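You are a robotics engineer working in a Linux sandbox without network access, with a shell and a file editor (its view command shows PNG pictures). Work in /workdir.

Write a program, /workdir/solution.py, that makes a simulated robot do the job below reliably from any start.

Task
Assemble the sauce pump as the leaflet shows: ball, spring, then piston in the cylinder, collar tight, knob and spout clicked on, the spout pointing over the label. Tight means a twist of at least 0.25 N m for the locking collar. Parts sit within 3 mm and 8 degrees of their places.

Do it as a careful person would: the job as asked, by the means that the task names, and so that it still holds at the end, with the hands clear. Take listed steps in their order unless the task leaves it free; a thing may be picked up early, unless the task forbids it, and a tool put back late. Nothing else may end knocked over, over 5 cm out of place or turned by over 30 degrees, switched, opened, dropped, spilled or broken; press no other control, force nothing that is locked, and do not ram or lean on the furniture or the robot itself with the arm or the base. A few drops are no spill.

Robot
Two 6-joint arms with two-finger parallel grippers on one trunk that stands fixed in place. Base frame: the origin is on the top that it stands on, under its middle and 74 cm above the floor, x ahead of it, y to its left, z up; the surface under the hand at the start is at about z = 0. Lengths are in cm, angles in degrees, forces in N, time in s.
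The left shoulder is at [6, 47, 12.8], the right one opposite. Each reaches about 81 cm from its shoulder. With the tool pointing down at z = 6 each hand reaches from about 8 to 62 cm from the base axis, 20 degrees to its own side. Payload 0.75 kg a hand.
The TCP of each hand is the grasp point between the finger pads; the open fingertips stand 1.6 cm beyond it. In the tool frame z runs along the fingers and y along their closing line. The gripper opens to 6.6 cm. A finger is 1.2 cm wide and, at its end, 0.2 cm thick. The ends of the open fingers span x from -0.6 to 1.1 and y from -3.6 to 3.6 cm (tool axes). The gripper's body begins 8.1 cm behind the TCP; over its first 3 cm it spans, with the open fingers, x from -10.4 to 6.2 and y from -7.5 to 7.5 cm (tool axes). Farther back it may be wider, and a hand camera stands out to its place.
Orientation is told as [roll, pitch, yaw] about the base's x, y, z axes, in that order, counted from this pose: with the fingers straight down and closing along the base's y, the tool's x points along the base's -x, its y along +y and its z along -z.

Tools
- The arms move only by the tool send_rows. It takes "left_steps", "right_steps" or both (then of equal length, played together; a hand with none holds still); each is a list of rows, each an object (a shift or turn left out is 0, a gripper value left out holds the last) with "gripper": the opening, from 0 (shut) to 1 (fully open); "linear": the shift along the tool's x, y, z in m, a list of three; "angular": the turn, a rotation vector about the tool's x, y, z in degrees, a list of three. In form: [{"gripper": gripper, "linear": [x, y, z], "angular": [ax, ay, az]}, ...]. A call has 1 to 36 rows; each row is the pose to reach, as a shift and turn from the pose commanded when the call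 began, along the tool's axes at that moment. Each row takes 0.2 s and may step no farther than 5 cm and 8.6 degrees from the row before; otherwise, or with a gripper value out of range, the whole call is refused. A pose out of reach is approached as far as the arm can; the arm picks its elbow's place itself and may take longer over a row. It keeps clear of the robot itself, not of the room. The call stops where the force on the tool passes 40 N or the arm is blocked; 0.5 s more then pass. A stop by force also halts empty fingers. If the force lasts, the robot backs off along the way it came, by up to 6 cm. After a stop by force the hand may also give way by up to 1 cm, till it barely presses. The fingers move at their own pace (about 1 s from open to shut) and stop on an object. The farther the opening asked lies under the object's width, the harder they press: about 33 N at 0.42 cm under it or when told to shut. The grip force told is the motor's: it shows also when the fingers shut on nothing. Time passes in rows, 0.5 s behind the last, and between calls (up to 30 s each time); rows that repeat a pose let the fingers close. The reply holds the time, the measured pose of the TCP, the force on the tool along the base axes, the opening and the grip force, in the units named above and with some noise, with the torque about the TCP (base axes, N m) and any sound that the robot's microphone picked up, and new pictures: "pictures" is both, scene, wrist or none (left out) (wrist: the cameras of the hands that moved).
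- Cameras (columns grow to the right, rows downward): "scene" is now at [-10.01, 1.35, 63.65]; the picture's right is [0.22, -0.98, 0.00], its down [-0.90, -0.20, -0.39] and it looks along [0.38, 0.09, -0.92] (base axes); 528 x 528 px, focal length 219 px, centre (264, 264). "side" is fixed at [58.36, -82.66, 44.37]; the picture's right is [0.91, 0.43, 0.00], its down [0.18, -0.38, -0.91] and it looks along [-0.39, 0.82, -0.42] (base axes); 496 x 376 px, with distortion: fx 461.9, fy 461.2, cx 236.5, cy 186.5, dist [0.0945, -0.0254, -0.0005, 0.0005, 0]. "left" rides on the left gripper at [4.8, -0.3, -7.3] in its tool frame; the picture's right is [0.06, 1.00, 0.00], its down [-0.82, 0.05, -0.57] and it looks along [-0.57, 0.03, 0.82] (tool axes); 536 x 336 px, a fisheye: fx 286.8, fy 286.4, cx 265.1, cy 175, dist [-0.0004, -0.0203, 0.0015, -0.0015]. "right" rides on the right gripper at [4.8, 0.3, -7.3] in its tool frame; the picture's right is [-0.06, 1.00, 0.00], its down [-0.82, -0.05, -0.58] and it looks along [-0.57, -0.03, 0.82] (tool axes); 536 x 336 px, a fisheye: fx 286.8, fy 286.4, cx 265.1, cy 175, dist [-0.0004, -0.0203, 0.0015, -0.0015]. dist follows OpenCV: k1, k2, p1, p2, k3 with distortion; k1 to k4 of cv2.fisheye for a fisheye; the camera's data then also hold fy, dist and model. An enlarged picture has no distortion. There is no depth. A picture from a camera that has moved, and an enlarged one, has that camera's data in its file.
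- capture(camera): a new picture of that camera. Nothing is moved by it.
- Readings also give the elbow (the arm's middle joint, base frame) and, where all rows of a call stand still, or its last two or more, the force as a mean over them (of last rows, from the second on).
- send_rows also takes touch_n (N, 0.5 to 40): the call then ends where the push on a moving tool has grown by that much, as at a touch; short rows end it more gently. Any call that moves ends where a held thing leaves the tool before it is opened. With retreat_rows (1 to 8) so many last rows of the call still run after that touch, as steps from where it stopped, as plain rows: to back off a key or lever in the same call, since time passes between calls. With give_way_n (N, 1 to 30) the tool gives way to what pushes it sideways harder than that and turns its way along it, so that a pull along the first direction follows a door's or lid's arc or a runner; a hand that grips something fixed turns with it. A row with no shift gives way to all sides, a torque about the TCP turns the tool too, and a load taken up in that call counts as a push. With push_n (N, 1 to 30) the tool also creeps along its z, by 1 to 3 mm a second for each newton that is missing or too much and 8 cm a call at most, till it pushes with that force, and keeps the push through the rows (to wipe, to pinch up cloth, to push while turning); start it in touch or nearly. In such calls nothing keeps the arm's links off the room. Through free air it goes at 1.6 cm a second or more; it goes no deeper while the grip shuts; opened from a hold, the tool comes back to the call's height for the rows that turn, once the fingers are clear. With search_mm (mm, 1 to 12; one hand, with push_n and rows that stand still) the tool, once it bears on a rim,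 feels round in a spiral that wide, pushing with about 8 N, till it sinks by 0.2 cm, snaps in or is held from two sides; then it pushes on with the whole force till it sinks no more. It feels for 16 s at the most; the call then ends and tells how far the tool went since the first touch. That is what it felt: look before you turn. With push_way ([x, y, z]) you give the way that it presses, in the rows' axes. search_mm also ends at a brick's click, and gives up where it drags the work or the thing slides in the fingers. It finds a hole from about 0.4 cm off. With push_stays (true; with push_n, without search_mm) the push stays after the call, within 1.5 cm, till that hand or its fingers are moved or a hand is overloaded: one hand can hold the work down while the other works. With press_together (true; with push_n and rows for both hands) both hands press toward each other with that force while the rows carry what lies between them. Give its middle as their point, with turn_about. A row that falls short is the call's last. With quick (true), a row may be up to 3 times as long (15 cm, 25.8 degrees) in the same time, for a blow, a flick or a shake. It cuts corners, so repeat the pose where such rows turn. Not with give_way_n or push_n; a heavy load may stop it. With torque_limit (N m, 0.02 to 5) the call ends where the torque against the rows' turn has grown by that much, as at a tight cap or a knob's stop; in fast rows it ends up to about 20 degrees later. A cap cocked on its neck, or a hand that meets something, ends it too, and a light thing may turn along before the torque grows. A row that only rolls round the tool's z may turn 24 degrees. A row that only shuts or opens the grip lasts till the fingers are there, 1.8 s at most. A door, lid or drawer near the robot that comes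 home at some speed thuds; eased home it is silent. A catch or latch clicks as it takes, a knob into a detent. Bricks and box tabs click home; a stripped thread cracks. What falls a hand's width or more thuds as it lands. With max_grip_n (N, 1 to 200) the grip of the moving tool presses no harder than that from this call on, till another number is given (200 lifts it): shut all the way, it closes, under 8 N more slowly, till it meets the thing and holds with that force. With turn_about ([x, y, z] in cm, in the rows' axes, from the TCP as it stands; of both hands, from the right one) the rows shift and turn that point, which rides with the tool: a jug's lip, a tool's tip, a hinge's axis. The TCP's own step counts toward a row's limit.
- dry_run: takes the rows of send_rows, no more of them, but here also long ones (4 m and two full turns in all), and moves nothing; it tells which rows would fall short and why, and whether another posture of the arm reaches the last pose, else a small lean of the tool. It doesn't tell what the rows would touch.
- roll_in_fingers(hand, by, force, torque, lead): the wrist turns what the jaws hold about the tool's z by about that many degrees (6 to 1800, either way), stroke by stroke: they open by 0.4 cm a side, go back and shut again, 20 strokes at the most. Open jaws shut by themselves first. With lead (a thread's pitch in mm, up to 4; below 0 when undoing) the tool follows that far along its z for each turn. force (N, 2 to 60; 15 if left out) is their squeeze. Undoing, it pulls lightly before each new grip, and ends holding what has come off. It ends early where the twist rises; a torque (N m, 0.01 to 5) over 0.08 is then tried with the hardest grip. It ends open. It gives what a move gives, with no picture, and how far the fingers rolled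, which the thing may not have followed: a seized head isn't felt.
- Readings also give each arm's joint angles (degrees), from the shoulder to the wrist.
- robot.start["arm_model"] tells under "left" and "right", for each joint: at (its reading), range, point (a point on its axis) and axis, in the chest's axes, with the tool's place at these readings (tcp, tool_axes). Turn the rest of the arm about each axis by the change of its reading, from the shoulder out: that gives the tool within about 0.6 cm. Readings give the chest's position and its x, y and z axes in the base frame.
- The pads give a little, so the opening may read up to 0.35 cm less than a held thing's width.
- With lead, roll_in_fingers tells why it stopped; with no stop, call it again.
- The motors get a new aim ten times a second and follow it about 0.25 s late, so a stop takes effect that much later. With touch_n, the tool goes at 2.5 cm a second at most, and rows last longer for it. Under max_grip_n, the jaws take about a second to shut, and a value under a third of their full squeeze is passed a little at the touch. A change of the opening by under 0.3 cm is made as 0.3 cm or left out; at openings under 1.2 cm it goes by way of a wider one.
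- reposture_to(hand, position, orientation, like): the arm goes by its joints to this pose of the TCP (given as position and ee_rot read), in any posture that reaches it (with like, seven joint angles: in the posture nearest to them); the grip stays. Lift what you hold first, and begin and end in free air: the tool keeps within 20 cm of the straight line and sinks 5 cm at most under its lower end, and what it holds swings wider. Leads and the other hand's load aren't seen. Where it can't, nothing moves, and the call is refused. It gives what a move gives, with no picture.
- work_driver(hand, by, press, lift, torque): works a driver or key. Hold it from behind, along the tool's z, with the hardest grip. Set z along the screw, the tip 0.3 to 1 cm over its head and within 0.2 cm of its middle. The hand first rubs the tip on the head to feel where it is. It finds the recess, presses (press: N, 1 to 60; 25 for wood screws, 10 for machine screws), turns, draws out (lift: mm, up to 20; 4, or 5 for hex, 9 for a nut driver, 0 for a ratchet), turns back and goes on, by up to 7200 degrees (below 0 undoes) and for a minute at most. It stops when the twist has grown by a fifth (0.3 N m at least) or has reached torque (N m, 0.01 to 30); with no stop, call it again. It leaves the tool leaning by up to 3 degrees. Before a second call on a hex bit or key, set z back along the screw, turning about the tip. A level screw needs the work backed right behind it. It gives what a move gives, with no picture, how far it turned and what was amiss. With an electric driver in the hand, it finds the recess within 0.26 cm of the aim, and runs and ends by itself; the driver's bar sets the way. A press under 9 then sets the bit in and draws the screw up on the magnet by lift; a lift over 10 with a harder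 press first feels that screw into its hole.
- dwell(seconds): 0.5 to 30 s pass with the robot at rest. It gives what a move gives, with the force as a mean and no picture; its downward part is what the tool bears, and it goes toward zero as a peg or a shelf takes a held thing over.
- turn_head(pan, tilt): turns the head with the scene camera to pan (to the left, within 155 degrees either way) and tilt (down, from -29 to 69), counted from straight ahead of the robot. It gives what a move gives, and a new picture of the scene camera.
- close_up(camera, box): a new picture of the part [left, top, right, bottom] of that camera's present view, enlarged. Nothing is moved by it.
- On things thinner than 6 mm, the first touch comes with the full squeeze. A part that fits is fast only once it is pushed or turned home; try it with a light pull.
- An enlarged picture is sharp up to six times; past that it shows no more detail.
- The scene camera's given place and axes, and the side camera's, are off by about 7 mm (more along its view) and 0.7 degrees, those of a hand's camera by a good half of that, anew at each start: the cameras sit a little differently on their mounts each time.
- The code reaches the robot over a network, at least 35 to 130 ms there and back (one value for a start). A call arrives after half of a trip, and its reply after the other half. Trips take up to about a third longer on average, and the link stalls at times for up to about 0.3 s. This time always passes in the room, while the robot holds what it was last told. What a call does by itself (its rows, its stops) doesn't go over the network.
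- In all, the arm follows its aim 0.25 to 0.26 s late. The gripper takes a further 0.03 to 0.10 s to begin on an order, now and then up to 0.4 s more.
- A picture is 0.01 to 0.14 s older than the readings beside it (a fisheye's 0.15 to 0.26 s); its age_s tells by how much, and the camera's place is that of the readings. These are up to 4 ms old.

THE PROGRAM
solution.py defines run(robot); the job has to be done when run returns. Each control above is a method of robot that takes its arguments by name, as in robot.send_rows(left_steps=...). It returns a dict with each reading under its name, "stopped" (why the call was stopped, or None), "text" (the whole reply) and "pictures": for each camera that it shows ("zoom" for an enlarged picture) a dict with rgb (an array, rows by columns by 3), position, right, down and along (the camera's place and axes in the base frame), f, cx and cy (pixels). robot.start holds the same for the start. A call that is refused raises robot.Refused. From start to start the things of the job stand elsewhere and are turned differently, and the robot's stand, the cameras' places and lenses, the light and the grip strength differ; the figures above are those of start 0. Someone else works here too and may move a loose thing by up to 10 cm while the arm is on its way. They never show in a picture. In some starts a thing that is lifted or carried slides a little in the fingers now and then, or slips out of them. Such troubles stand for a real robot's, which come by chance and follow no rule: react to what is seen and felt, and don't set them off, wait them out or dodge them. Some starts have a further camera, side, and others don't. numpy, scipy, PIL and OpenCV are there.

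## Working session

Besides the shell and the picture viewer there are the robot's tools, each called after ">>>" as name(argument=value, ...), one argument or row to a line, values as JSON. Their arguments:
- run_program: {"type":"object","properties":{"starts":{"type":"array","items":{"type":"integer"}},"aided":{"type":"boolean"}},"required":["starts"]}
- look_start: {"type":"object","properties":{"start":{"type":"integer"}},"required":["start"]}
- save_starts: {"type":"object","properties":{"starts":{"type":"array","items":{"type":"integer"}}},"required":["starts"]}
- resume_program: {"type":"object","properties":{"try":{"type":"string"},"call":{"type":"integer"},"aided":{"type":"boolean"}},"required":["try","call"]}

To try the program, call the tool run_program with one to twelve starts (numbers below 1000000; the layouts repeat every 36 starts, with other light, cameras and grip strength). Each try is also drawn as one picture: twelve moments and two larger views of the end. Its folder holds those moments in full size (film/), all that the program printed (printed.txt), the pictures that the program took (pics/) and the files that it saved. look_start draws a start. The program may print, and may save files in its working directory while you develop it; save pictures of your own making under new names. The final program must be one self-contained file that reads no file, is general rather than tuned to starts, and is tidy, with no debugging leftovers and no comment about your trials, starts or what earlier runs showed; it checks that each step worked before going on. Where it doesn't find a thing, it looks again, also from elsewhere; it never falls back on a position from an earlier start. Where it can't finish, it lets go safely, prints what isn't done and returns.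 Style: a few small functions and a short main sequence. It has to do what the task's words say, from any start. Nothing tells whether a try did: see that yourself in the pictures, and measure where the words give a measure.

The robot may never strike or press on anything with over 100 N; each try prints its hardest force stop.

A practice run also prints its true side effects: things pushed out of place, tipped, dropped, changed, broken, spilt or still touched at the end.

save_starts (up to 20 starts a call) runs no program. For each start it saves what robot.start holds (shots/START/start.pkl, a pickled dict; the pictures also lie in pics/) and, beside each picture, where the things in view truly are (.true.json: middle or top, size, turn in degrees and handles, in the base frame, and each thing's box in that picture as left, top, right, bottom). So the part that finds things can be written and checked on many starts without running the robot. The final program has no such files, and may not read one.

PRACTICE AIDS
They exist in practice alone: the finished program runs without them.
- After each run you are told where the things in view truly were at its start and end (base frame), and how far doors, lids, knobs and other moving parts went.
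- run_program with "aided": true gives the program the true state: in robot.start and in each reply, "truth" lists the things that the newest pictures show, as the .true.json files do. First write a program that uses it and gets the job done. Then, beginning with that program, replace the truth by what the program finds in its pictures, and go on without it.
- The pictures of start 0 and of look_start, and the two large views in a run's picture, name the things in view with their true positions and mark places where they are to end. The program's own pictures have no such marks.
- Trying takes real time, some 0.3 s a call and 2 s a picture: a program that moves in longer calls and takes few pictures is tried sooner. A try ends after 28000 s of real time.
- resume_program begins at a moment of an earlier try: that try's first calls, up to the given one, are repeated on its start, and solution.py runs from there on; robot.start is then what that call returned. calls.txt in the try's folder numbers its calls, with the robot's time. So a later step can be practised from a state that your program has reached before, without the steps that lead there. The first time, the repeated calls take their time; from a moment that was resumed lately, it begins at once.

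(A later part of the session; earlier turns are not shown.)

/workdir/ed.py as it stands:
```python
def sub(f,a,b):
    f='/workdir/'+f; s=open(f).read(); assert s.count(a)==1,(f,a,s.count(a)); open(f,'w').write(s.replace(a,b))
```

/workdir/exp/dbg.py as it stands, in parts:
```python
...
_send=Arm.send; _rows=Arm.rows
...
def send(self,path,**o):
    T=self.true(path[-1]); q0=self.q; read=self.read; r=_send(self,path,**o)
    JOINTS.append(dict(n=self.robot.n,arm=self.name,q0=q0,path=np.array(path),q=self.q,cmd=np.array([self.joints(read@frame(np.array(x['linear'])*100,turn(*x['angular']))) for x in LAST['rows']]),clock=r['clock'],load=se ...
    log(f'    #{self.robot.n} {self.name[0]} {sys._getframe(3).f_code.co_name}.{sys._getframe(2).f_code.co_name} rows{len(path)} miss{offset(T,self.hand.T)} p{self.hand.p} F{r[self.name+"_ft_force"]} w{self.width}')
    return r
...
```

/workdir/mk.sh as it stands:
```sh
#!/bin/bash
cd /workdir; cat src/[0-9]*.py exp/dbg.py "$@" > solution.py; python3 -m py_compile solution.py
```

>>> run_program(
  starts=[148,170,156,157,158,160,161,162,163,164,165,166],
  aided=true,
)

```text
start 148: the program ran to its end; ended at 4 s after 2 calls; force stops 0; side effects: none; picture: runs/063_start148/film.png
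truly, at the start (base frame, cm): sauce pump stand middle [11.8, -26.0, 4.3], turned 19.0 degrees; sauce jar middle [19.0, -3.3, 4.3], turned -49.0 degrees; pump lid middle [40.8, -3.2, 1.6], turned 96.0 degrees; pump cylinder middle [42.9, -44.6, 5.4], turned 58.0 degrees; valve ball middle [28.5, -28.0, 2.8], turned -90.0 degrees; pump spring middle [42.2, -35.7, 2.4], turned -138.0 degrees; pump piston middle [36.1, -15.5, 3.9], turned -180.0 degrees; locking collar middle [26.6, 11.6, 1.4], turned -163.0 degrees; plunger knob middle [14.3, 20.0, 1.4], turned -99.0 degrees; pump spout middle [25.4, -53.6, 0.9], turned 65.0 degrees; leaflet middle [60.0, -27.3, 13.3], turned -90.0 degrees
truly, at the end (base frame, cm): sauce pump stand middle [11.8, -26.0, 4.3], turned 19.0 degrees; sauce jar middle [19.0, -3.3, 4.3], turned -49.0 degrees; pump lid middle [40.8, -3.2, 1.6], turned 96.0 degrees; pump cylinder middle [42.9, -44.6, 5.4], turned 58.0 degrees; valve ball middle [28.5, -28.0, 2.8], turned -90.0 degrees; pump spring middle [42.2, -35.7, 2.4], turned -138.0 degrees; pump piston middle [36.1, -15.5, 3.9], turned -180.0 degrees; locking collar middle [26.6, 11.6, 1.4], turned -163.0 degrees; plunger knob middle [14.3, 20.0, 1.4], turned -99.0 degrees; pump spout middle [25.4, -53.6, 0.9], turned 65.0 degrees; tined rotor middle [31.0, 85.5, 6.1], turned -90.0 degrees; leaflet middle [60.0, -27.3, 13.3], turned -90.0 degrees
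Traceback (most recent call last):
  File "solution.py", line 1053, in park
    arm.travel(arm.true(np.r_[rest[:5], np.clip(rest[5], -90, 90)]), self.around() + [self.partner(arm).bulk()], 3)
    ~~~~~~~~~~^^^^^^^^^^^^^^^^^^^^^^^^^^^^^^^^^^^^^^^^^^^^^^^^^^^^^^^^^^^^^^^^^^^^^^^^^^^^^^^^^^^^^^^^^^^^^^^^^^^^^
  File "solution.py", line 824, in travel
    self.follow(path)
    ~~~~~~~~~~~^^^^^^
  File "solution.py", line 785, in follow
    self.send(path[:14])
    ~~~~~~~~~^^^^^^^^^^^
  File "solution.py", line 2153, in send
    JOINTS.append(dict(n=self.robot.n,arm=self.name,q0=q0,path=np.array(path),q=self.q,cmd=np.array([self.joints(read@frame(np.array(x['linear'])*100,turn(*x['angular']))) for x in LAST['rows']]),clock=r['clock'],load=self.load and self.load.name,who=sys._getframe(2).f_code.co_name))
                                                                                                                                                                                                          ~^^^^^^^^^
TypeError: 'NoneType' object is not subscriptable

start 170: the program ran to its end; ended at 4 s after 2 calls; force stops 0; side effects: none; picture: runs/063_start170/film.png
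truly, at the start (base frame, cm): sauce pump stand middle [27.1, 12.3, 4.3], turned -92.0 degrees; sauce jar middle [38.9, -5.2, 4.3], turned -180.0 degrees; pump lid middle [10.5, 29.4, 1.6], turned -96.0 degrees; pump cylinder middle [8.8, -23.8, 5.4], turned -134.0 degrees; valve ball middle [28.5, -18.0, 2.8], turned -90.0 degrees; pump spring middle [39.5, 10.5, 2.4], turned -41.0 degrees; pump piston middle [34.1, -34.5, 3.9], turned 157.0 degrees; locking collar middle [31.8, 39.1, 1.4], turned -85.0 degrees; plunger knob middle [21.6, 44.7, 1.4], turned 166.0 degrees; pump spout middle [10.7, -30.6, 0.9], turned 45.0 degrees; leaflet middle [59.1, -19.6, 13.3], turned -83.0 degrees
truly, at the end (base frame, cm): sauce pump stand middle [27.1, 12.3, 4.3], turned -92.0 degrees; sauce jar middle [38.9, -5.2, 4.3], turned -180.0 degrees; pump lid middle [10.5, 29.4, 1.6], turned -96.0 degrees; pump cylinder middle [8.8, -23.8, 5.4], turned -134.0 degrees; valve ball middle [28.5, -18.0, 2.8], turned -90.0 degrees; pump spring middle [39.5, 10.5, 2.4], turned -41.0 degrees; pump piston middle [34.1, -34.5, 3.9], turned 157.0 degrees; locking collar middle [31.8, 39.1, 1.4], turned -85.0 degrees; plunger knob middle [21.6, 44.7, 1.4], turned 166.0 degrees; pump spout middle [10.7, -30.6, 0.9], turned 45.0 degrees; leaflet middle [59.1, -19.6, 13.3], turned -83.0 degrees
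Traceback (most recent call last):
  File "solution.py", line 1053, in park
    arm.travel(arm.true(np.r_[rest[:5], np.clip(rest[5], -90, 90)]), self.around() + [self.partner(arm).bulk()], 3)
    ~~~~~~~~~~^^^^^^^^^^^^^^^^^^^^^^^^^^^^^^^^^^^^^^^^^^^^^^^^^^^^^^^^^^^^^^^^^^^^^^^^^^^^^^^^^^^^^^^^^^^^^^^^^^^^^
  File "solution.py", line 824, in travel
    self.follow(path)
    ~~~~~~~~~~~^^^^^^
  File "solution.py", line 785, in follow
    self.send(path[:14])
    ~~~~~~~~~^^^^^^^^^^^
  File "solution.py", line 2153, in send
    JOINTS.append(dict(n=self.robot.n,arm=self.name,q0=q0,path=np.array(path),q=self.q,cmd=np.array([self.joints(read@frame(np.array(x['linear'])*100,turn(*x['angular']))) for x in LAST['rows']]),clock=r['clock'],load=self.load and self.load.name,who=sys._getframe(2).f_code.co_name))
                                                                                                                                                                                                          ~^^^^^^^^^
TypeError: 'NoneType' object is not subscriptable

start 156: the program ran to its end; ended at 3 s after 2 calls; force stops 0; side effects: none; picture: runs/063_start156/film.png
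truly, at the start (base frame, cm): sauce pump stand middle [19.3, -4.4, 4.3], turned 126.0 degrees; sauce jar middle [37.0, -11.9, 4.3], turned -162.0 degrees; pump lid middle [23.5, 14.9, 1.6], turned 98.0 degrees; pump cylinder middle [18.8, -41.4, 5.4], turned -7.0 degrees; valve ball middle [28.5, -28.0, 2.8], turned -90.0 degrees; pump spring middle [38.4, -37.3, 2.4], turned -109.0 degrees; pump piston middle [11.4, -25.4, 3.9], turned -60.0 degrees; locking collar middle [12.9, 29.2, 1.4], turned -103.0 degrees; plunger knob middle [49.1, 26.9, 1.4], turned -178.0 degrees; pump spout middle [35.6, -50.8, 0.9], turned -142.0 degrees; leaflet middle [56.1, -24.3, 13.3], turned -89.0 degrees
truly, at the end (base frame, cm): sauce pump stand middle [19.3, -4.4, 4.3], turned 126.0 degrees; sauce jar middle [37.0, -11.9, 4.3], turned -162.0 degrees; pump lid middle [23.5, 14.9, 1.6], turned 98.0 degrees; pump cylinder middle [18.8, -41.4, 5.4], turned -7.0 degrees; valve ball middle [28.5, -28.0, 2.8], turned -90.0 degrees; pump spring middle [38.4, -37.3, 2.4], turned -109.0 degrees; pump piston middle [11.4, -25.4, 3.9], turned -60.0 degrees; locking collar middle [12.9, 29.2, 1.4], turned -103.0 degrees; plunger knob middle [49.1, 26.9, 1.4], turned -178.0 degrees; pump spout middle [35.6, -50.8, 0.9], turned -142.0 degrees; leaflet middle [56.1, -24.3, 13.3], turned -89.0 degrees
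Traceback (most recent call last):
  File "solution.py", line 1053, in park
    arm.travel(arm.true(np.r_[rest[:5], np.clip(rest[5], -90, 90)]), self.around() + [self.partner(arm).bulk()], 3)
    ~~~~~~~~~~^^^^^^^^^^^^^^^^^^^^^^^^^^^^^^^^^^^^^^^^^^^^^^^^^^^^^^^^^^^^^^^^^^^^^^^^^^^^^^^^^^^^^^^^^^^^^^^^^^^^^
  File "solution.py", line 824, in travel
    self.follow(path)
    ~~~~~~~~~~~^^^^^^
  File "solution.py", line 785, in follow
    self.send(path[:14])
    ~~~~~~~~~^^^^^^^^^^^
  File "solution.py", line 2153, in send
    JOINTS.append(dict(n=self.robot.n,arm=self.name,q0=q0,path=np.array(path),q=self.q,cmd=np.array([self.joints(read@frame(np.array(x['linear'])*100,turn(*x['angular']))) for x in LAST['rows']]),clock=r['clock'],load=self.load and self.load.name,who=sys._getframe(2).f_code.co_name))
                                                                                                                                                                                                          ~^^^^^^^^^
TypeError: 'NoneType' object is not subscriptable

start 157: the program ran to its end; ended at 4 s after 2 calls; force stops 0; side effects: none; picture: runs/063_start157/film.png
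truly, at the start (base frame, cm): sauce pump stand middle [14.8, 1.0, 4.3], turned 179.0 degrees; sauce jar middle [14.2, 19.5, 4.3], turned -71.0 degrees; pump lid middle [35.4, 16.9, 1.6], turned -64.0 degrees; pump cylinder middle [41.5, -0.8, 5.4], turned 30.0 degrees; valve ball middle [23.5, -23.0, 2.8], turned -90.0 degrees; pump spring middle [25.4, -5.4, 2.4], turned -15.0 degrees; pump piston middle [32.6, -34.3, 3.9], turned 91.0 degrees; locking collar middle [22.9, 37.2, 1.4], turned -75.0 degrees; plunger knob middle [38.8, 34.3, 1.4], turned 98.0 degrees; pump spout middle [31.6, -25.1, 0.9], turned -27.0 degrees; leaflet middle [52.1, -29.4, 13.3], turned -96.0 degrees
truly, at the end (base frame, cm): sauce pump stand middle [14.8, 1.0, 4.3], turned 179.0 degrees; sauce jar middle [14.2, 19.5, 4.3], turned -71.0 degrees; pump lid middle [35.4, 16.9, 1.6], turned -64.0 degrees; pump cylinder middle [41.5, -0.8, 5.4], turned 30.0 degrees; valve ball middle [23.5, -23.0, 2.8], turned -90.0 degrees; pump spring middle [25.4, -5.4, 2.4], turned -15.0 degrees; pump piston middle [32.6, -34.3, 3.9], turned 91.0 degrees; locking collar middle [22.9, 37.2, 1.4], turned -75.0 degrees; plunger knob middle [38.8, 34.3, 1.4], turned 98.0 degrees; pump spout middle [31.6, -25.1, 0.9], turned -27.0 degrees; leaflet middle [52.1, -29.4, 13.3], turned -96.0 degrees
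Traceback (most recent call last):
  File "solution.py", line 1053, in park
    arm.travel(arm.true(np.r_[rest[:5], np.clip(rest[5], -90, 90)]), self.around() + [self.partner(arm).bulk()], 3)
    ~~~~~~~~~~^^^^^^^^^^^^^^^^^^^^^^^^^^^^^^^^^^^^^^^^^^^^^^^^^^^^^^^^^^^^^^^^^^^^^^^^^^^^^^^^^^^^^^^^^^^^^^^^^^^^^
  File "solution.py", line 824, in travel
    self.follow(path)
    ~~~~~~~~~~~^^^^^^
  File "solution.py", line 785, in follow
    self.send(path[:14])
    ~~~~~~~~~^^^^^^^^^^^
  File "solution.py", line 2153, in send
    JOINTS.append(dict(n=self.robot.n,arm=self.name,q0=q0,path=np.array(path),q=self.q,cmd=np.array([self.joints(read@frame(np.array(x['linear'])*100,turn(*x['angular']))) for x in LAST['rows']]),clock=r['clock'],load=self.load and self.load.name,who=sys._getframe(2).f_code.co_name))
                                                                                                                                                                                                          ~^^^^^^^^^
TypeError: 'NoneType' object is not subscriptable

start 158: the program ran to its end; ended at 4 s after 2 calls; force stops 0; side effects: none; picture: runs/063_start158/film.png
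truly, at the start (base frame, cm): sauce pump stand middle [18.0, -8.0, 4.3], turned 2.0 degrees; sauce jar middle [28.4, 17.1, 4.3], turned 118.0 degrees; pump lid middle [53.1, 20.5, 1.6], turned 17.0 degrees; pump cylinder middle [33.9, -45.7, 5.4], turned -136.0 degrees; valve ball middle [28.5, -28.0, 2.8], turned -90.0 degrees; pump spring middle [35.2, -24.0, 2.4], turned 57.0 degrees; pump piston middle [11.2, -23.6, 3.9], turned 135.0 degrees; locking collar middle [21.4, 32.6, 1.4], turned 57.0 degrees; plunger knob middle [46.3, 36.0, 1.4], turned -7.0 degrees; pump spout middle [22.2, -23.9, 0.9], turned -16.0 degrees; leaflet middle [54.8, -26.1, 13.3], turned -99.0 degrees
truly, at the end (base frame, cm): sauce pump stand middle [18.0, -8.0, 4.3], turned 2.0 degrees; sauce jar middle [28.4, 17.1, 4.3], turned 118.0 degrees; pump lid middle [53.1, 20.5, 1.6], turned 17.0 degrees; pump cylinder middle [33.9, -45.7, 5.4], turned -136.0 degrees; valve ball middle [28.5, -28.0, 2.8], turned -90.0 degrees; pump spring middle [35.2, -24.0, 2.4], turned 57.0 degrees; pump piston middle [11.2, -23.6, 3.9], turned 135.0 degrees; locking collar middle [21.4, 32.6, 1.4], turned 57.0 degrees; plunger knob middle [46.3, 36.0, 1.4], turned -7.0 degrees; pump spout middle [22.2, -23.9, 0.9], turned -16.0 degrees; leaflet middle [54.8, -26.1, 13.3], turned -99.0 degrees
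Traceback (most recent call last):
  File "solution.py", line 1053, in park
    arm.travel(arm.true(np.r_[rest[:5], np.clip(rest[5], -90, 90)]), self.around() + [self.partner(arm).bulk()], 3)
    ~~~~~~~~~~^^^^^^^^^^^^^^^^^^^^^^^^^^^^^^^^^^^^^^^^^^^^^^^^^^^^^^^^^^^^^^^^^^^^^^^^^^^^^^^^^^^^^^^^^^^^^^^^^^^^^
  File "solution.py", line 824, in travel
    self.follow(path)
    ~~~~~~~~~~~^^^^^^
  File "solution.py", line 785, in follow
    self.send(path[:14])
    ~~~~~~~~~^^^^^^^^^^^
  File "solution.py", line 2153, in send
    JOINTS.append(dict(n=self.robot.n,arm=self.name,q0=q0,path=np.array(path),q=self.q,cmd=np.array([self.joints(read@frame(np.array(x['linear'])*100,turn(*x['angular']))) for x in LAST['rows']]),clock=r['clock'],load=self.load and self.load.name,who=sys._getframe(2).f_code.co_name))
                                                                                                                                                                                                          ~^^^^^^^^^
TypeError: 'NoneType' object is not subscriptable

start 160: the program ran to its end; ended at 4 s after 2 calls; force stops 0; side effects: none; picture: runs/063_start160/film.png
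truly, at the start (base frame, cm): sauce pump stand middle [36.6, -10.9, 4.3], turned -28.0 degrees; sauce jar middle [39.8, 12.7, 4.3], turned -131.0 degrees; pump lid middle [15.2, 5.8, 1.6], turned 159.0 degrees; pump cylinder middle [19.3, -36.4, 5.4], turned 114.0 degrees; valve ball middle [28.5, -28.0, 2.8], turned -90.0 degrees; pump spring middle [12.3, -13.4, 2.4], turned 148.0 degrees; pump piston middle [36.6, -23.4, 3.9], turned 44.0 degrees; locking collar middle [22.8, 46.1, 1.4], turned -7.0 degrees; plunger knob middle [29.8, 31.5, 1.4], turned 103.0 degrees; pump spout middle [31.7, -37.7, 2.0], turned -19.0 degrees; leaflet middle [57.9, -32.8, 13.3], turned -95.0 degrees
truly, at the end (base frame, cm): sauce pump stand middle [36.6, -10.9, 4.3], turned -28.0 degrees; sauce jar middle [39.8, 12.7, 4.3], turned -131.0 degrees; pump lid middle [15.2, 5.8, 1.6], turned 159.0 degrees; pump cylinder middle [19.3, -36.4, 5.4], turned 114.0 degrees; valve ball middle [28.5, -28.0, 2.8], turned -90.0 degrees; pump spring middle [12.3, -13.4, 2.4], turned 148.0 degrees; pump piston middle [36.6, -23.4, 3.9], turned 44.0 degrees; locking collar middle [22.8, 46.1, 1.4], turned -7.0 degrees; plunger knob middle [29.8, 31.5, 1.4], turned 103.0 degrees; pump spout middle [31.7, -37.7, 2.0], turned -19.0 degrees; leaflet middle [57.9, -32.8, 13.3], turned -95.0 degrees
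Traceback (most recent call last):
  File "solution.py", line 1053, in park
    arm.travel(arm.true(np.r_[rest[:5], np.clip(rest[5], -90, 90)]), self.around() + [self.partner(arm).bulk()], 3)
    ~~~~~~~~~~^^^^^^^^^^^^^^^^^^^^^^^^^^^^^^^^^^^^^^^^^^^^^^^^^^^^^^^^^^^^^^^^^^^^^^^^^^^^^^^^^^^^^^^^^^^^^^^^^^^^^
  File "solution.py", line 824, in travel
    self.follow(path)
    ~~~~~~~~~~~^^^^^^
  File "solution.py", line 785, in follow
    self.send(path[:14])
    ~~~~~~~~~^^^^^^^^^^^
  File "solution.py", line 2153, in send
    JOINTS.append(dict(n=self.robot.n,arm=self.name,q0=q0,path=np.array(path),q=self.q,cmd=np.array([self.joints(read@frame(np.array(x['linear'])*100,turn(*x['angular']))) for x in LAST['rows']]),clock=r['clock'],load=self.load and self.load.name,who=sys._getframe(2).f_code.co_name))
                                                                                                                                                                                                          ~^^^^^^^^^
TypeError: 'NoneType' object is not subscriptable

start 161: the program ran to its end; ended at 3 s after 2 calls; force stops 0; side effects: none; picture: runs/063_start161/film.png
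truly, at the start (base frame, cm): sauce pump stand middle [35.0, -8.7, 4.3], turned -102.0 degrees; sauce jar middle [35.4, 9.1, 4.3], turned -69.0 degrees; pump lid middle [19.3, 27.9, 1.6], turned -91.0 degrees; pump cylinder middle [36.6, -28.8, 5.4], turned -122.0 degrees; valve ball middle [28.5, -28.0, 2.8], turned -90.0 degrees; pump spring middle [41.9, -43.0, 2.4], turned 20.0 degrees; pump piston middle [12.8, -19.6, 3.9], turned 162.0 degrees; locking collar middle [27.1, 46.4, 1.4], turned 118.0 degrees; plunger knob middle [50.5, 21.6, 1.4], turned -41.0 degrees; pump spout middle [22.9, -45.5, 0.9], turned -152.0 degrees; leaflet middle [58.8, -23.0, 13.3], turned -93.0 degrees
truly, at the end (base frame, cm): sauce pump stand middle [35.0, -8.7, 4.3], turned -102.0 degrees; sauce jar middle [35.4, 9.1, 4.3], turned -69.0 degrees; pump lid middle [19.3, 27.9, 1.6], turned -91.0 degrees; pump cylinder middle [36.6, -28.8, 5.4], turned -122.0 degrees; valve ball middle [28.5, -28.0, 2.8], turned -90.0 degrees; pump spring middle [41.9, -43.0, 2.4], turned 20.0 degrees; pump piston middle [12.8, -19.6, 3.9], turned 162.0 degrees; locking collar middle [27.1, 46.4, 1.4], turned 118.0 degrees; plunger knob middle [50.5, 21.6, 1.4], turned -41.0 degrees; pump spout middle [22.9, -45.5, 0.9], turned -152.0 degrees; leaflet middle [58.8, -23.0, 13.3], turned -93.0 degrees
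Traceback (most recent call last):
  File "solution.py", line 1053, in park
    arm.travel(arm.true(np.r_[rest[:5], np.clip(rest[5], -90, 90)]), self.around() + [self.partner(arm).bulk()], 3)
    ~~~~~~~~~~^^^^^^^^^^^^^^^^^^^^^^^^^^^^^^^^^^^^^^^^^^^^^^^^^^^^^^^^^^^^^^^^^^^^^^^^^^^^^^^^^^^^^^^^^^^^^^^^^^^^^
  File "solution.py", line 824, in travel
    self.follow(path)
    ~~~~~~~~~~~^^^^^^
  File "solution.py", line 785, in follow
    self.send(path[:14])
    ~~~~~~~~~^^^^^^^^^^^
  File "solution.py", line 2153, in send
    JOINTS.append(dict(n=self.robot.n,arm=self.name,q0=q0,path=np.array(path),q=self.q,cmd=np.array([self.joints(read@frame(np.array(x['linear'])*100,turn(*x['angular']))) for x in LAST['rows']]),clock=r['clock'],load=self.load and self.load.name,who=sys._getframe(2).f_code.co_name))
                                                                                                                                                                                                          ~^^^^^^^^^
TypeError: 'NoneType' object is not subscriptable

start 162: the program ran to its end; ended at 3 s after 2 calls; force stops 0; side effects: none; picture: runs/063_start162/film.png
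truly, at the start (base frame, cm): sauce pump stand middle [14.6, 0.7, 4.3], turned 172.0 degrees; sauce jar middle [46.0, 12.6, 4.3], turned -60.0 degrees; pump lid middle [26.4, 23.1, 1.6], turned 115.0 degrees; pump cylinder middle [25.6, -0.6, 5.4], turned -147.0 degrees; valve ball middle [28.5, -18.0, 2.8], turned -90.0 degrees; pump spring middle [16.2, -12.9, 2.4], turned -174.0 degrees; pump piston middle [35.4, -36.5, 3.9], turned 175.0 degrees; locking collar middle [41.5, 55.1, 1.4], turned -79.0 degrees; plunger knob middle [38.2, 38.9, 1.4], turned -101.0 degrees; pump spout middle [35.0, -10.0, 0.9], turned -148.0 degrees; leaflet middle [52.0, -23.3, 13.3], turned -88.0 degrees
truly, at the end (base frame, cm): sauce pump stand middle [14.6, 0.7, 4.3], turned 172.0 degrees; sauce jar middle [46.0, 12.6, 4.3], turned -60.0 degrees; pump lid middle [26.4, 23.1, 1.6], turned 115.0 degrees; pump cylinder middle [25.6, -0.6, 5.4], turned -147.0 degrees; valve ball middle [28.5, -18.0, 2.8], turned -90.0 degrees; pump spring middle [16.2, -12.9, 2.4], turned -174.0 degrees; pump piston middle [35.4, -36.5, 3.9], turned 175.0 degrees; locking collar middle [41.5, 55.1, 1.4], turned -79.0 degrees; plunger knob middle [38.2, 38.9, 1.4], turned -101.0 degrees; pump spout middle [35.0, -10.0, 0.9], turned -148.0 degrees; leaflet middle [52.0, -23.3, 13.3], turned -88.0 degrees
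Traceback (most recent call last):
  File "solution.py", line 1053, in park
    arm.travel(arm.true(np.r_[rest[:5], np.clip(rest[5], -90, 90)]), self.around() + [self.partner(arm).bulk()], 3)
    ~~~~~~~~~~^^^^^^^^^^^^^^^^^^^^^^^^^^^^^^^^^^^^^^^^^^^^^^^^^^^^^^^^^^^^^^^^^^^^^^^^^^^^^^^^^^^^^^^^^^^^^^^^^^^^^
  File "solution.py", line 824, in travel
    self.follow(path)
    ~~~~~~~~~~~^^^^^^
  File "solution.py", line 785, in follow
    self.send(path[:14])
    ~~~~~~~~~^^^^^^^^^^^
  File "solution.py", line 2153, in send
    JOINTS.append(dict(n=self.robot.n,arm=self.name,q0=q0,path=np.array(path),q=self.q,cmd=np.array([self.joints(read@frame(np.array(x['linear'])*100,turn(*x['angular']))) for x in LAST['rows']]),clock=r['clock'],load=self.load and self.load.name,who=sys._getframe(2).f_code.co_name))
                                                                                                                                                                                                          ~^^^^^^^^^
TypeError: 'NoneType' object is not subscriptable

start 163: the program ran to its end; ended at 3 s after 2 calls; force stops 0; side effects: none; picture: runs/063_start163/film.png
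truly, at the start (base frame, cm): sauce pump stand middle [48.3, 2.5, 4.3], turned 91.0 degrees; sauce jar middle [17.2, 0.0, 4.3], turned 119.0 degrees; pump lid middle [16.2, 32.6, 1.6], turned -24.0 degrees; pump cylinder middle [19.4, -44.8, 5.4], turned 3.0 degrees; valve ball middle [28.5, -28.0, 2.8], turned -90.0 degrees; pump spring middle [34.5, -19.3, 2.4], turned 11.0 degrees; pump piston middle [16.1, -37.9, 3.9], turned -172.0 degrees; locking collar middle [51.6, 39.1, 1.4], turned -93.0 degrees; plunger knob middle [34.6, 9.4, 1.4], turned 92.0 degrees; pump spout middle [36.2, -28.1, 0.9], turned -158.0 degrees; leaflet middle [55.4, -28.7, 13.3], turned -96.0 degrees
truly, at the end (base frame, cm): sauce pump stand middle [48.3, 2.5, 4.3], turned 91.0 degrees; sauce jar middle [17.2, 0.0, 4.3], turned 119.0 degrees; pump lid middle [16.2, 32.6, 1.6], turned -24.0 degrees; pump cylinder middle [19.4, -44.8, 5.4], turned 3.0 degrees; valve ball middle [28.5, -28.0, 2.8], turned -90.0 degrees; pump spring middle [34.5, -19.3, 2.4], turned 11.0 degrees; pump piston middle [16.1, -37.9, 3.9], turned -172.0 degrees; locking collar middle [51.6, 39.1, 1.4], turned -93.0 degrees; plunger knob middle [34.6, 9.4, 1.4], turned 92.0 degrees; pump spout middle [36.2, -28.1, 0.9], turned -158.0 degrees; leaflet middle [55.4, -28.7, 13.3], turned -96.0 degrees
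Traceback (most recent call last):
  File "solution.py", line 1053, in park
    arm.travel(arm.true(np.r_[rest[:5], np.clip(rest[5], -90, 90)]), self.around() + [self.partner(arm).bulk()], 3)
    ~~~~~~~~~~^^^^^^^^^^^^^^^^^^^^^^^^^^^^^^^^^^^^^^^^^^^^^^^^^^^^^^^^^^^^^^^^^^^^^^^^^^^^^^^^^^^^^^^^^^^^^^^^^^^^^
  File "solution.py", line 824, in travel
    self.follow(path)
    ~~~~~~~~~~~^^^^^^
  File "solution.py", line 785, in follow
    self.send(path[:14])
    ~~~~~~~~~^^^^^^^^^^^
  File "solution.py", line 2153, in send
    JOINTS.append(dict(n=self.robot.n,arm=self.name,q0=q0,path=np.array(path),q=self.q,cmd=np.array([self.joints(read@frame(np.array(x['linear'])*100,turn(*x['angular']))) for x in LAST['rows']]),clock=r['clock'],load=self.load and self.load.name,who=sys._getframe(2).f_code.co_name))
                                                                                                                                                                                                          ~^^^^^^^^^
TypeError: 'NoneType' object is not subscriptable

start 164: the program ran to its end; ended at 4 s after 2 calls; force stops 0; side effects: none; picture: runs/063_start164/film.png
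truly, at the start (base frame, cm): sauce pump stand middle [24.7, -5.8, 4.3], turned 142.0 degrees; sauce jar middle [47.0, 10.1, 4.3], turned -132.0 degrees; pump lid middle [20.5, 21.3, 1.6], turned 16.0 degrees; pump cylinder middle [38.1, -27.0, 5.4], turned 119.0 degrees; valve ball middle [28.5, -28.0, 2.8], turned -90.0 degrees; pump spring middle [41.2, -15.9, 2.4], turned 141.0 degrees; pump piston middle [35.9, -19.5, 3.9], turned 154.0 degrees; locking collar middle [40.9, 39.1, 1.4], turned -90.0 degrees; plunger knob middle [43.2, 30.7, 1.4], turned 177.0 degrees; pump spout middle [18.4, -38.4, 0.9], turned 91.0 degrees; leaflet middle [56.1, -37.3, 13.3], turned -89.0 degrees
truly, at the end (base frame, cm): sauce pump stand middle [24.7, -5.8, 4.3], turned 142.0 degrees; sauce jar middle [47.0, 10.1, 4.3], turned -132.0 degrees; pump lid middle [20.5, 21.3, 1.6], turned 16.0 degrees; pump cylinder middle [38.1, -27.0, 5.4], turned 119.0 degrees; valve ball middle [28.5, -28.0, 2.8], turned -90.0 degrees; pump spring middle [41.2, -15.9, 2.4], turned 141.0 degrees; pump piston middle [35.9, -19.5, 3.9], turned 154.0 degrees; locking collar middle [40.9, 39.1, 1.4], turned -90.0 degrees; plunger knob middle [43.2, 30.7, 1.4], turned 177.0 degrees; pump spout middle [18.4, -38.4, 0.9], turned 91.0 degrees; leaflet middle [56.1, -37.3, 13.3], turned -89.0 degrees
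Traceback (most recent call last):
  File "solution.py", line 1053, in park
    arm.travel(arm.true(np.r_[rest[:5], np.clip(rest[5], -90, 90)]), self.around() + [self.partner(arm).bulk()], 3)
    ~~~~~~~~~~^^^^^^^^^^^^^^^^^^^^^^^^^^^^^^^^^^^^^^^^^^^^^^^^^^^^^^^^^^^^^^^^^^^^^^^^^^^^^^^^^^^^^^^^^^^^^^^^^^^^^
  File "solution.py", line 824, in travel
    self.follow(path)
    ~~~~~~~~~~~^^^^^^
  File "solution.py", line 785, in follow
    self.send(path[:14])
    ~~~~~~~~~^^^^^^^^^^^
  File "solution.py", line 2153, in send
    JOINTS.append(dict(n=self.robot.n,arm=self.name,q0=q0,path=np.array(path),q=self.q,cmd=np.array([self.joints(read@frame(np.array(x['linear'])*100,turn(*x['angular']))) for x in LAST['rows']]),clock=r['clock'],load=self.load and self.load.name,who=sys._getframe(2).f_code.co_name))
                                                                                                                                                                                                          ~^^^^^^^^^
TypeError: 'NoneType' object is not subscriptable

start 165: the program ran to its end; ended at 3 s after 2 calls; force stops 0; side effects: none; picture: runs/063_start165/film.png
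truly, at the start (base frame, cm): sauce pump stand middle [20.8, 30.9, 4.3], turned -40.0 degrees; sauce jar middle [20.9, 7.6, 4.3], turned -84.0 degrees; pump lid middle [48.0, 31.8, 1.6], turned 18.0 degrees; pump cylinder middle [15.2, -35.0, 5.4], turned -140.0 degrees; valve ball middle [28.5, -18.0, 2.8], turned -90.0 degrees; pump spring middle [17.5, -13.7, 2.4], turned 107.0 degrees; pump piston middle [32.5, -35.1, 3.9], turned -147.0 degrees; locking collar middle [32.1, 47.7, 1.4], turned -108.0 degrees; plunger knob middle [35.3, 37.4, 1.4], turned 93.0 degrees; pump spout middle [32.8, -8.1, 0.9], turned 46.0 degrees; leaflet middle [59.4, -19.7, 13.3], turned -94.0 degrees
truly, at the end (base frame, cm): sauce pump stand middle [20.8, 30.9, 4.3], turned -40.0 degrees; sauce jar middle [20.9, 7.6, 4.3], turned -84.0 degrees; pump lid middle [48.0, 31.8, 1.6], turned 18.0 degrees; pump cylinder middle [15.2, -35.0, 5.4], turned -140.0 degrees; valve ball middle [28.5, -18.0, 2.8], turned -90.0 degrees; pump spring middle [17.5, -13.7, 2.4], turned 107.0 degrees; pump piston middle [32.5, -35.1, 3.9], turned -147.0 degrees; locking collar middle [32.1, 47.7, 1.4], turned -108.0 degrees; plunger knob middle [35.3, 37.4, 1.4], turned 93.0 degrees; pump spout middle [32.8, -8.1, 0.9], turned 46.0 degrees; leaflet middle [59.4, -19.7, 13.3], turned -94.0 degrees
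Traceback (most recent call last):
  File "solution.py", line 1053, in park
    arm.travel(arm.true(np.r_[rest[:5], np.clip(rest[5], -90, 90)]), self.around() + [self.partner(arm).bulk()], 3)
    ~~~~~~~~~~^^^^^^^^^^^^^^^^^^^^^^^^^^^^^^^^^^^^^^^^^^^^^^^^^^^^^^^^^^^^^^^^^^^^^^^^^^^^^^^^^^^^^^^^^^^^^^^^^^^^^
  File "solution.py", line 824, in travel
    self.follow(path)
    ~~~~~~~~~~~^^^^^^
  File "solution.py", line 785, in follow
    self.send(path[:14])
    ~~~~~~~~~^^^^^^^^^^^
  File "solution.py", line 2153, in send
    JOINTS.append(dict(n=self.robot.n,arm=self.name,q0=q0,path=np.array(path),q=self.q,cmd=np.array([self.joints(read@frame(np.array(x['linear'])*100,turn(*x['angular']))) for x in LAST['rows']]),clock=r['clock'],load=self.load and self.load.name,who=sys._getframe(2).f_code.co_name))
                                                                                                                                                                                                          ~^^^^^^^^^
TypeError: 'NoneType' object is not subscriptable

start 166: the program ran to its end; ended at 4 s after 2 calls; force stops 0; side effects: none; picture: runs/063_start166/film.png
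truly, at the start (base frame, cm): sauce pump stand middle [23.6, 12.2, 4.3], turned 15.0 degrees; sauce jar middle [40.7, 18.8, 4.3], turned -179.0 degrees; pump lid middle [19.5, 31.2, 1.6], turned -50.0 degrees; pump cylinder middle [24.0, -9.9, 5.4], turned -13.0 degrees; valve ball middle [28.5, -18.0, 2.8], turned -90.0 degrees; pump spring middle [36.9, -21.4, 2.4], turned -117.0 degrees; pump piston middle [9.9, -33.1, 3.9], turned 50.0 degrees; locking collar middle [34.0, 38.2, 1.4], turned 122.0 degrees; plunger knob middle [42.6, 53.4, 1.4], turned 106.0 degrees; pump spout middle [23.5, -39.9, 0.9], turned 131.0 degrees; leaflet middle [54.3, -23.8, 13.3], turned -95.0 degrees
truly, at the end (base frame, cm): sauce pump stand middle [23.6, 12.2, 4.3], turned 15.0 degrees; sauce jar middle [40.7, 18.8, 4.3], turned -179.0 degrees; pump lid middle [19.5, 31.2, 1.6], turned -50.0 degrees; pump cylinder middle [24.0, -9.9, 5.4], turned -13.0 degrees; valve ball middle [28.5, -18.0, 2.8], turned -90.0 degrees; pump spring middle [36.9, -21.4, 2.4], turned -117.0 degrees; pump piston middle [9.9, -33.1, 3.9], turned 50.0 degrees; locking collar middle [34.0, 38.2, 1.4], turned 122.0 degrees; plunger knob middle [42.6, 53.4, 1.4], turned 106.0 degrees; pump spout middle [23.5, -39.9, 0.9], turned 131.0 degrees; leaflet middle [54.3, -23.8, 13.3], turned -95.0 degrees
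Traceback (most recent call last):
  File "solution.py", line 1053, in park
    arm.travel(arm.true(np.r_[rest[:5], np.clip(rest[5], -90, 90)]), self.around() + [self.partner(arm).bulk()], 3)
    ~~~~~~~~~~^^^^^^^^^^^^^^^^^^^^^^^^^^^^^^^^^^^^^^^^^^^^^^^^^^^^^^^^^^^^^^^^^^^^^^^^^^^^^^^^^^^^^^^^^^^^^^^^^^^^^
  File "solution.py", line 824, in travel
    self.follow(path)
    ~~~~~~~~~~~^^^^^^
  File "solution.py", line 785, in follow
    self.send(path[:14])
    ~~~~~~~~~^^^^^^^^^^^
  File "solution.py", line 2153, in send
    JOINTS.append(dict(n=self.robot.n,arm=self.name,q0=q0,path=np.array(path),q=self.q,cmd=np.array([self.joints(read@frame(np.array(x['linear'])*100,turn(*x['angular']))) for x in LAST['rows']]),clock=r['clock'],load=self.load and self.load.name,who=sys._getframe(2).f_code.co_name))
                                                                                                                                                                                                          ~^^^^^^^^^
TypeError: 'NoneType' object is not subscriptable
```

```bash
cd /workdir && python3 - <<'EOF'
from ed import sub
sub('exp/dbg.py','r=_send(self,path,**o)','_send(self,path,**o); r=self.robot.last')
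EOF
./mk.sh; rm -rf runs/063_*; python3 -m pyflakes solution.py 2>/dev/null | head; grep -n "send(" src/*.py
```

```text
src/30_arm.py:191:    def send(self, path):
src/30_arm.py:203:            self.send(path[:14])
```

>>> run_program(
  starts=[148],
  aided=true,
)

```text
start 148: the program ran to its end; ended at 1036 s after 641 calls; force stops 0; side effects: none; picture: runs/064_start148/film.png
truly, at the start (base frame, cm): sauce pump stand middle [11.8, -26.0, 4.3], turned 19.0 degrees; sauce jar middle [19.0, -3.3, 4.3], turned -49.0 degrees; pump lid middle [40.8, -3.2, 1.6], turned 96.0 degrees; pump cylinder middle [42.9, -44.6, 5.4], turned 58.0 degrees; valve ball middle [28.5, -28.0, 2.8], turned -90.0 degrees; pump spring middle [42.2, -35.7, 2.4], turned -138.0 degrees; pump piston middle [36.1, -15.5, 3.9], turned -180.0 degrees; locking collar middle [26.6, 11.6, 1.4], turned -163.0 degrees; plunger knob middle [14.3, 20.0, 1.4], turned -99.0 degrees; pump spout middle [25.4, -53.6, 0.9], turned 65.0 degrees; leaflet middle [60.0, -27.3, 13.3], turned -90.0 degrees
truly, at the end (base frame, cm): sauce pump stand middle [15.0, -26.9, 4.3], turned 18.0 degrees; sauce jar middle [15.1, -26.8, 5.7], turned 18.0 degrees; pump lid middle [15.1, -26.7, 10.9], turned 17.0 degrees; pump cylinder middle [14.5, -24.9, 8.2], turned 70.0 degrees; valve ball middle [14.5, -24.9, 4.0], turned -91.0 degrees; pump spring middle [14.5, -25.0, 7.6], turned 177.0 degrees; pump piston middle [14.5, -25.0, 13.9], turned -89.0 degrees; locking collar middle [14.6, -25.0, 12.8], turned -147.0 degrees; plunger knob middle [14.6, -25.0, 18.1], turned -94.0 degrees; pump spout middle [17.0, -32.9, 13.5], turned 16.0 degrees; tined rotor middle [31.0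, 85.5, 6.1], turned -90.0 degrees
Trouble: the jar is not where it was.
The pump is assembled.
```

```bash
cd /workdir; grep -E "^==|survey|Trouble|FINAL|all_round|shift" runs/064_start148/log.txt | cut -c1-260; uptime
```

```text
  survey # 12 leaflet:0.65[ 0.9  0.3 -0.1] rack:0.81 jar:0.56[ 1.1  0.4 -0. ] lid:0.74[ 1.2  0.4 -0. ] stand:0.51[ 1.   0.5 -0.1] knob:0.68[ 1.3  0.4 -0. ] collar:0.68[1.3 0.4 0. ] cylinder:0.76[ 0.6  0.6 -0. ] spring:0.73[ 0.9  0.4 -0.1] piston:0.65[0.9 0.4 0
== get_ready True call 38 pics 17 clock 85.8 cpu 22
  shift [ 4.23 -1.54  0.  ] [] [ 12.78 -25.52  -0.01]
  shift [0. 0. 0.] [] [ 15.81 -26.51   0.  ]
== bring_near True call 57 pics 20 clock 112.5 cpu 23
    raise Trouble(why)
<run_path>.Trouble: the jar is not where it was
Trouble: the jar is not where it was.
  survey # 81 leaflet:0.67[ 0.9  0.3 -0.1] rack:0.79 lid:0.74[ 1.2  0.4 -0. ] stand:0.51[ 0.8  0.5 -0. ] knob:0.68[ 1.3  0.4 -0. ] collar:0.54[1.4 0.4 0. ] cylinder:0.76[ 0.6  0.6 -0. ] spring:0.72[ 0.9  0.4 -0.1] piston:0.65[0.9 0.4 0. ] ball:0.54[ 0.8  0.6 -
== put_in_jar True call 136 pics 36 clock 222.5 cpu 31 jar[15.1, -27.0, 5.7]y18.0t0
== put_in_lid True call 176 pics 43 clock 282.1 cpu 36 lid[15.2, -27.1, 10.9]y19.0t0
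== put_in_cylinder True call 236 pics 50 clock 358.7 cpu 45 cylinder[14.7, -25.4, 8.2]y75.0t0
== put_in_ball True call 266 pics 57 clock 400.0 cpu 51 ball[14.7, -25.4, 4.0]y-86.0t12
== put_in_spring True call 308 pics 64 clock 459.5 cpu 63 spring[14.7, -25.4, 7.6]y-178.0t0
== put_in_piston True call 354 pics 71 clock 521.9 cpu 78 piston[14.8, -25.3, 13.9]y-87.0t0
== put_in_collar True call 406 pics 78 clock 610.5 cpu 92 collar[14.7, -25.2, 13.6]y-135.0t0
== tighten True call 485 pics 81 clock 739.5 cpu 95
== put_in_knob True call 531 pics 88 clock 816.2 cpu 106 knob[14.5, -25.0, 18.1]y-96.0t0
== put_in_spout True call 638 pics 103 clock 1027.0 cpu 152 spout[17.0, -32.9, 13.5]y16.0t0
== rest True call 640 pics 103 clock 1035.5 cpu 152
FINAL cylinder[0.1 0.3 0. ]y0t0 ball[0.1 0.3 0. ]y-0t0
 12:24:52 up 19:44,  0 users,  load average: 0.17, 0.13, 0.29
```

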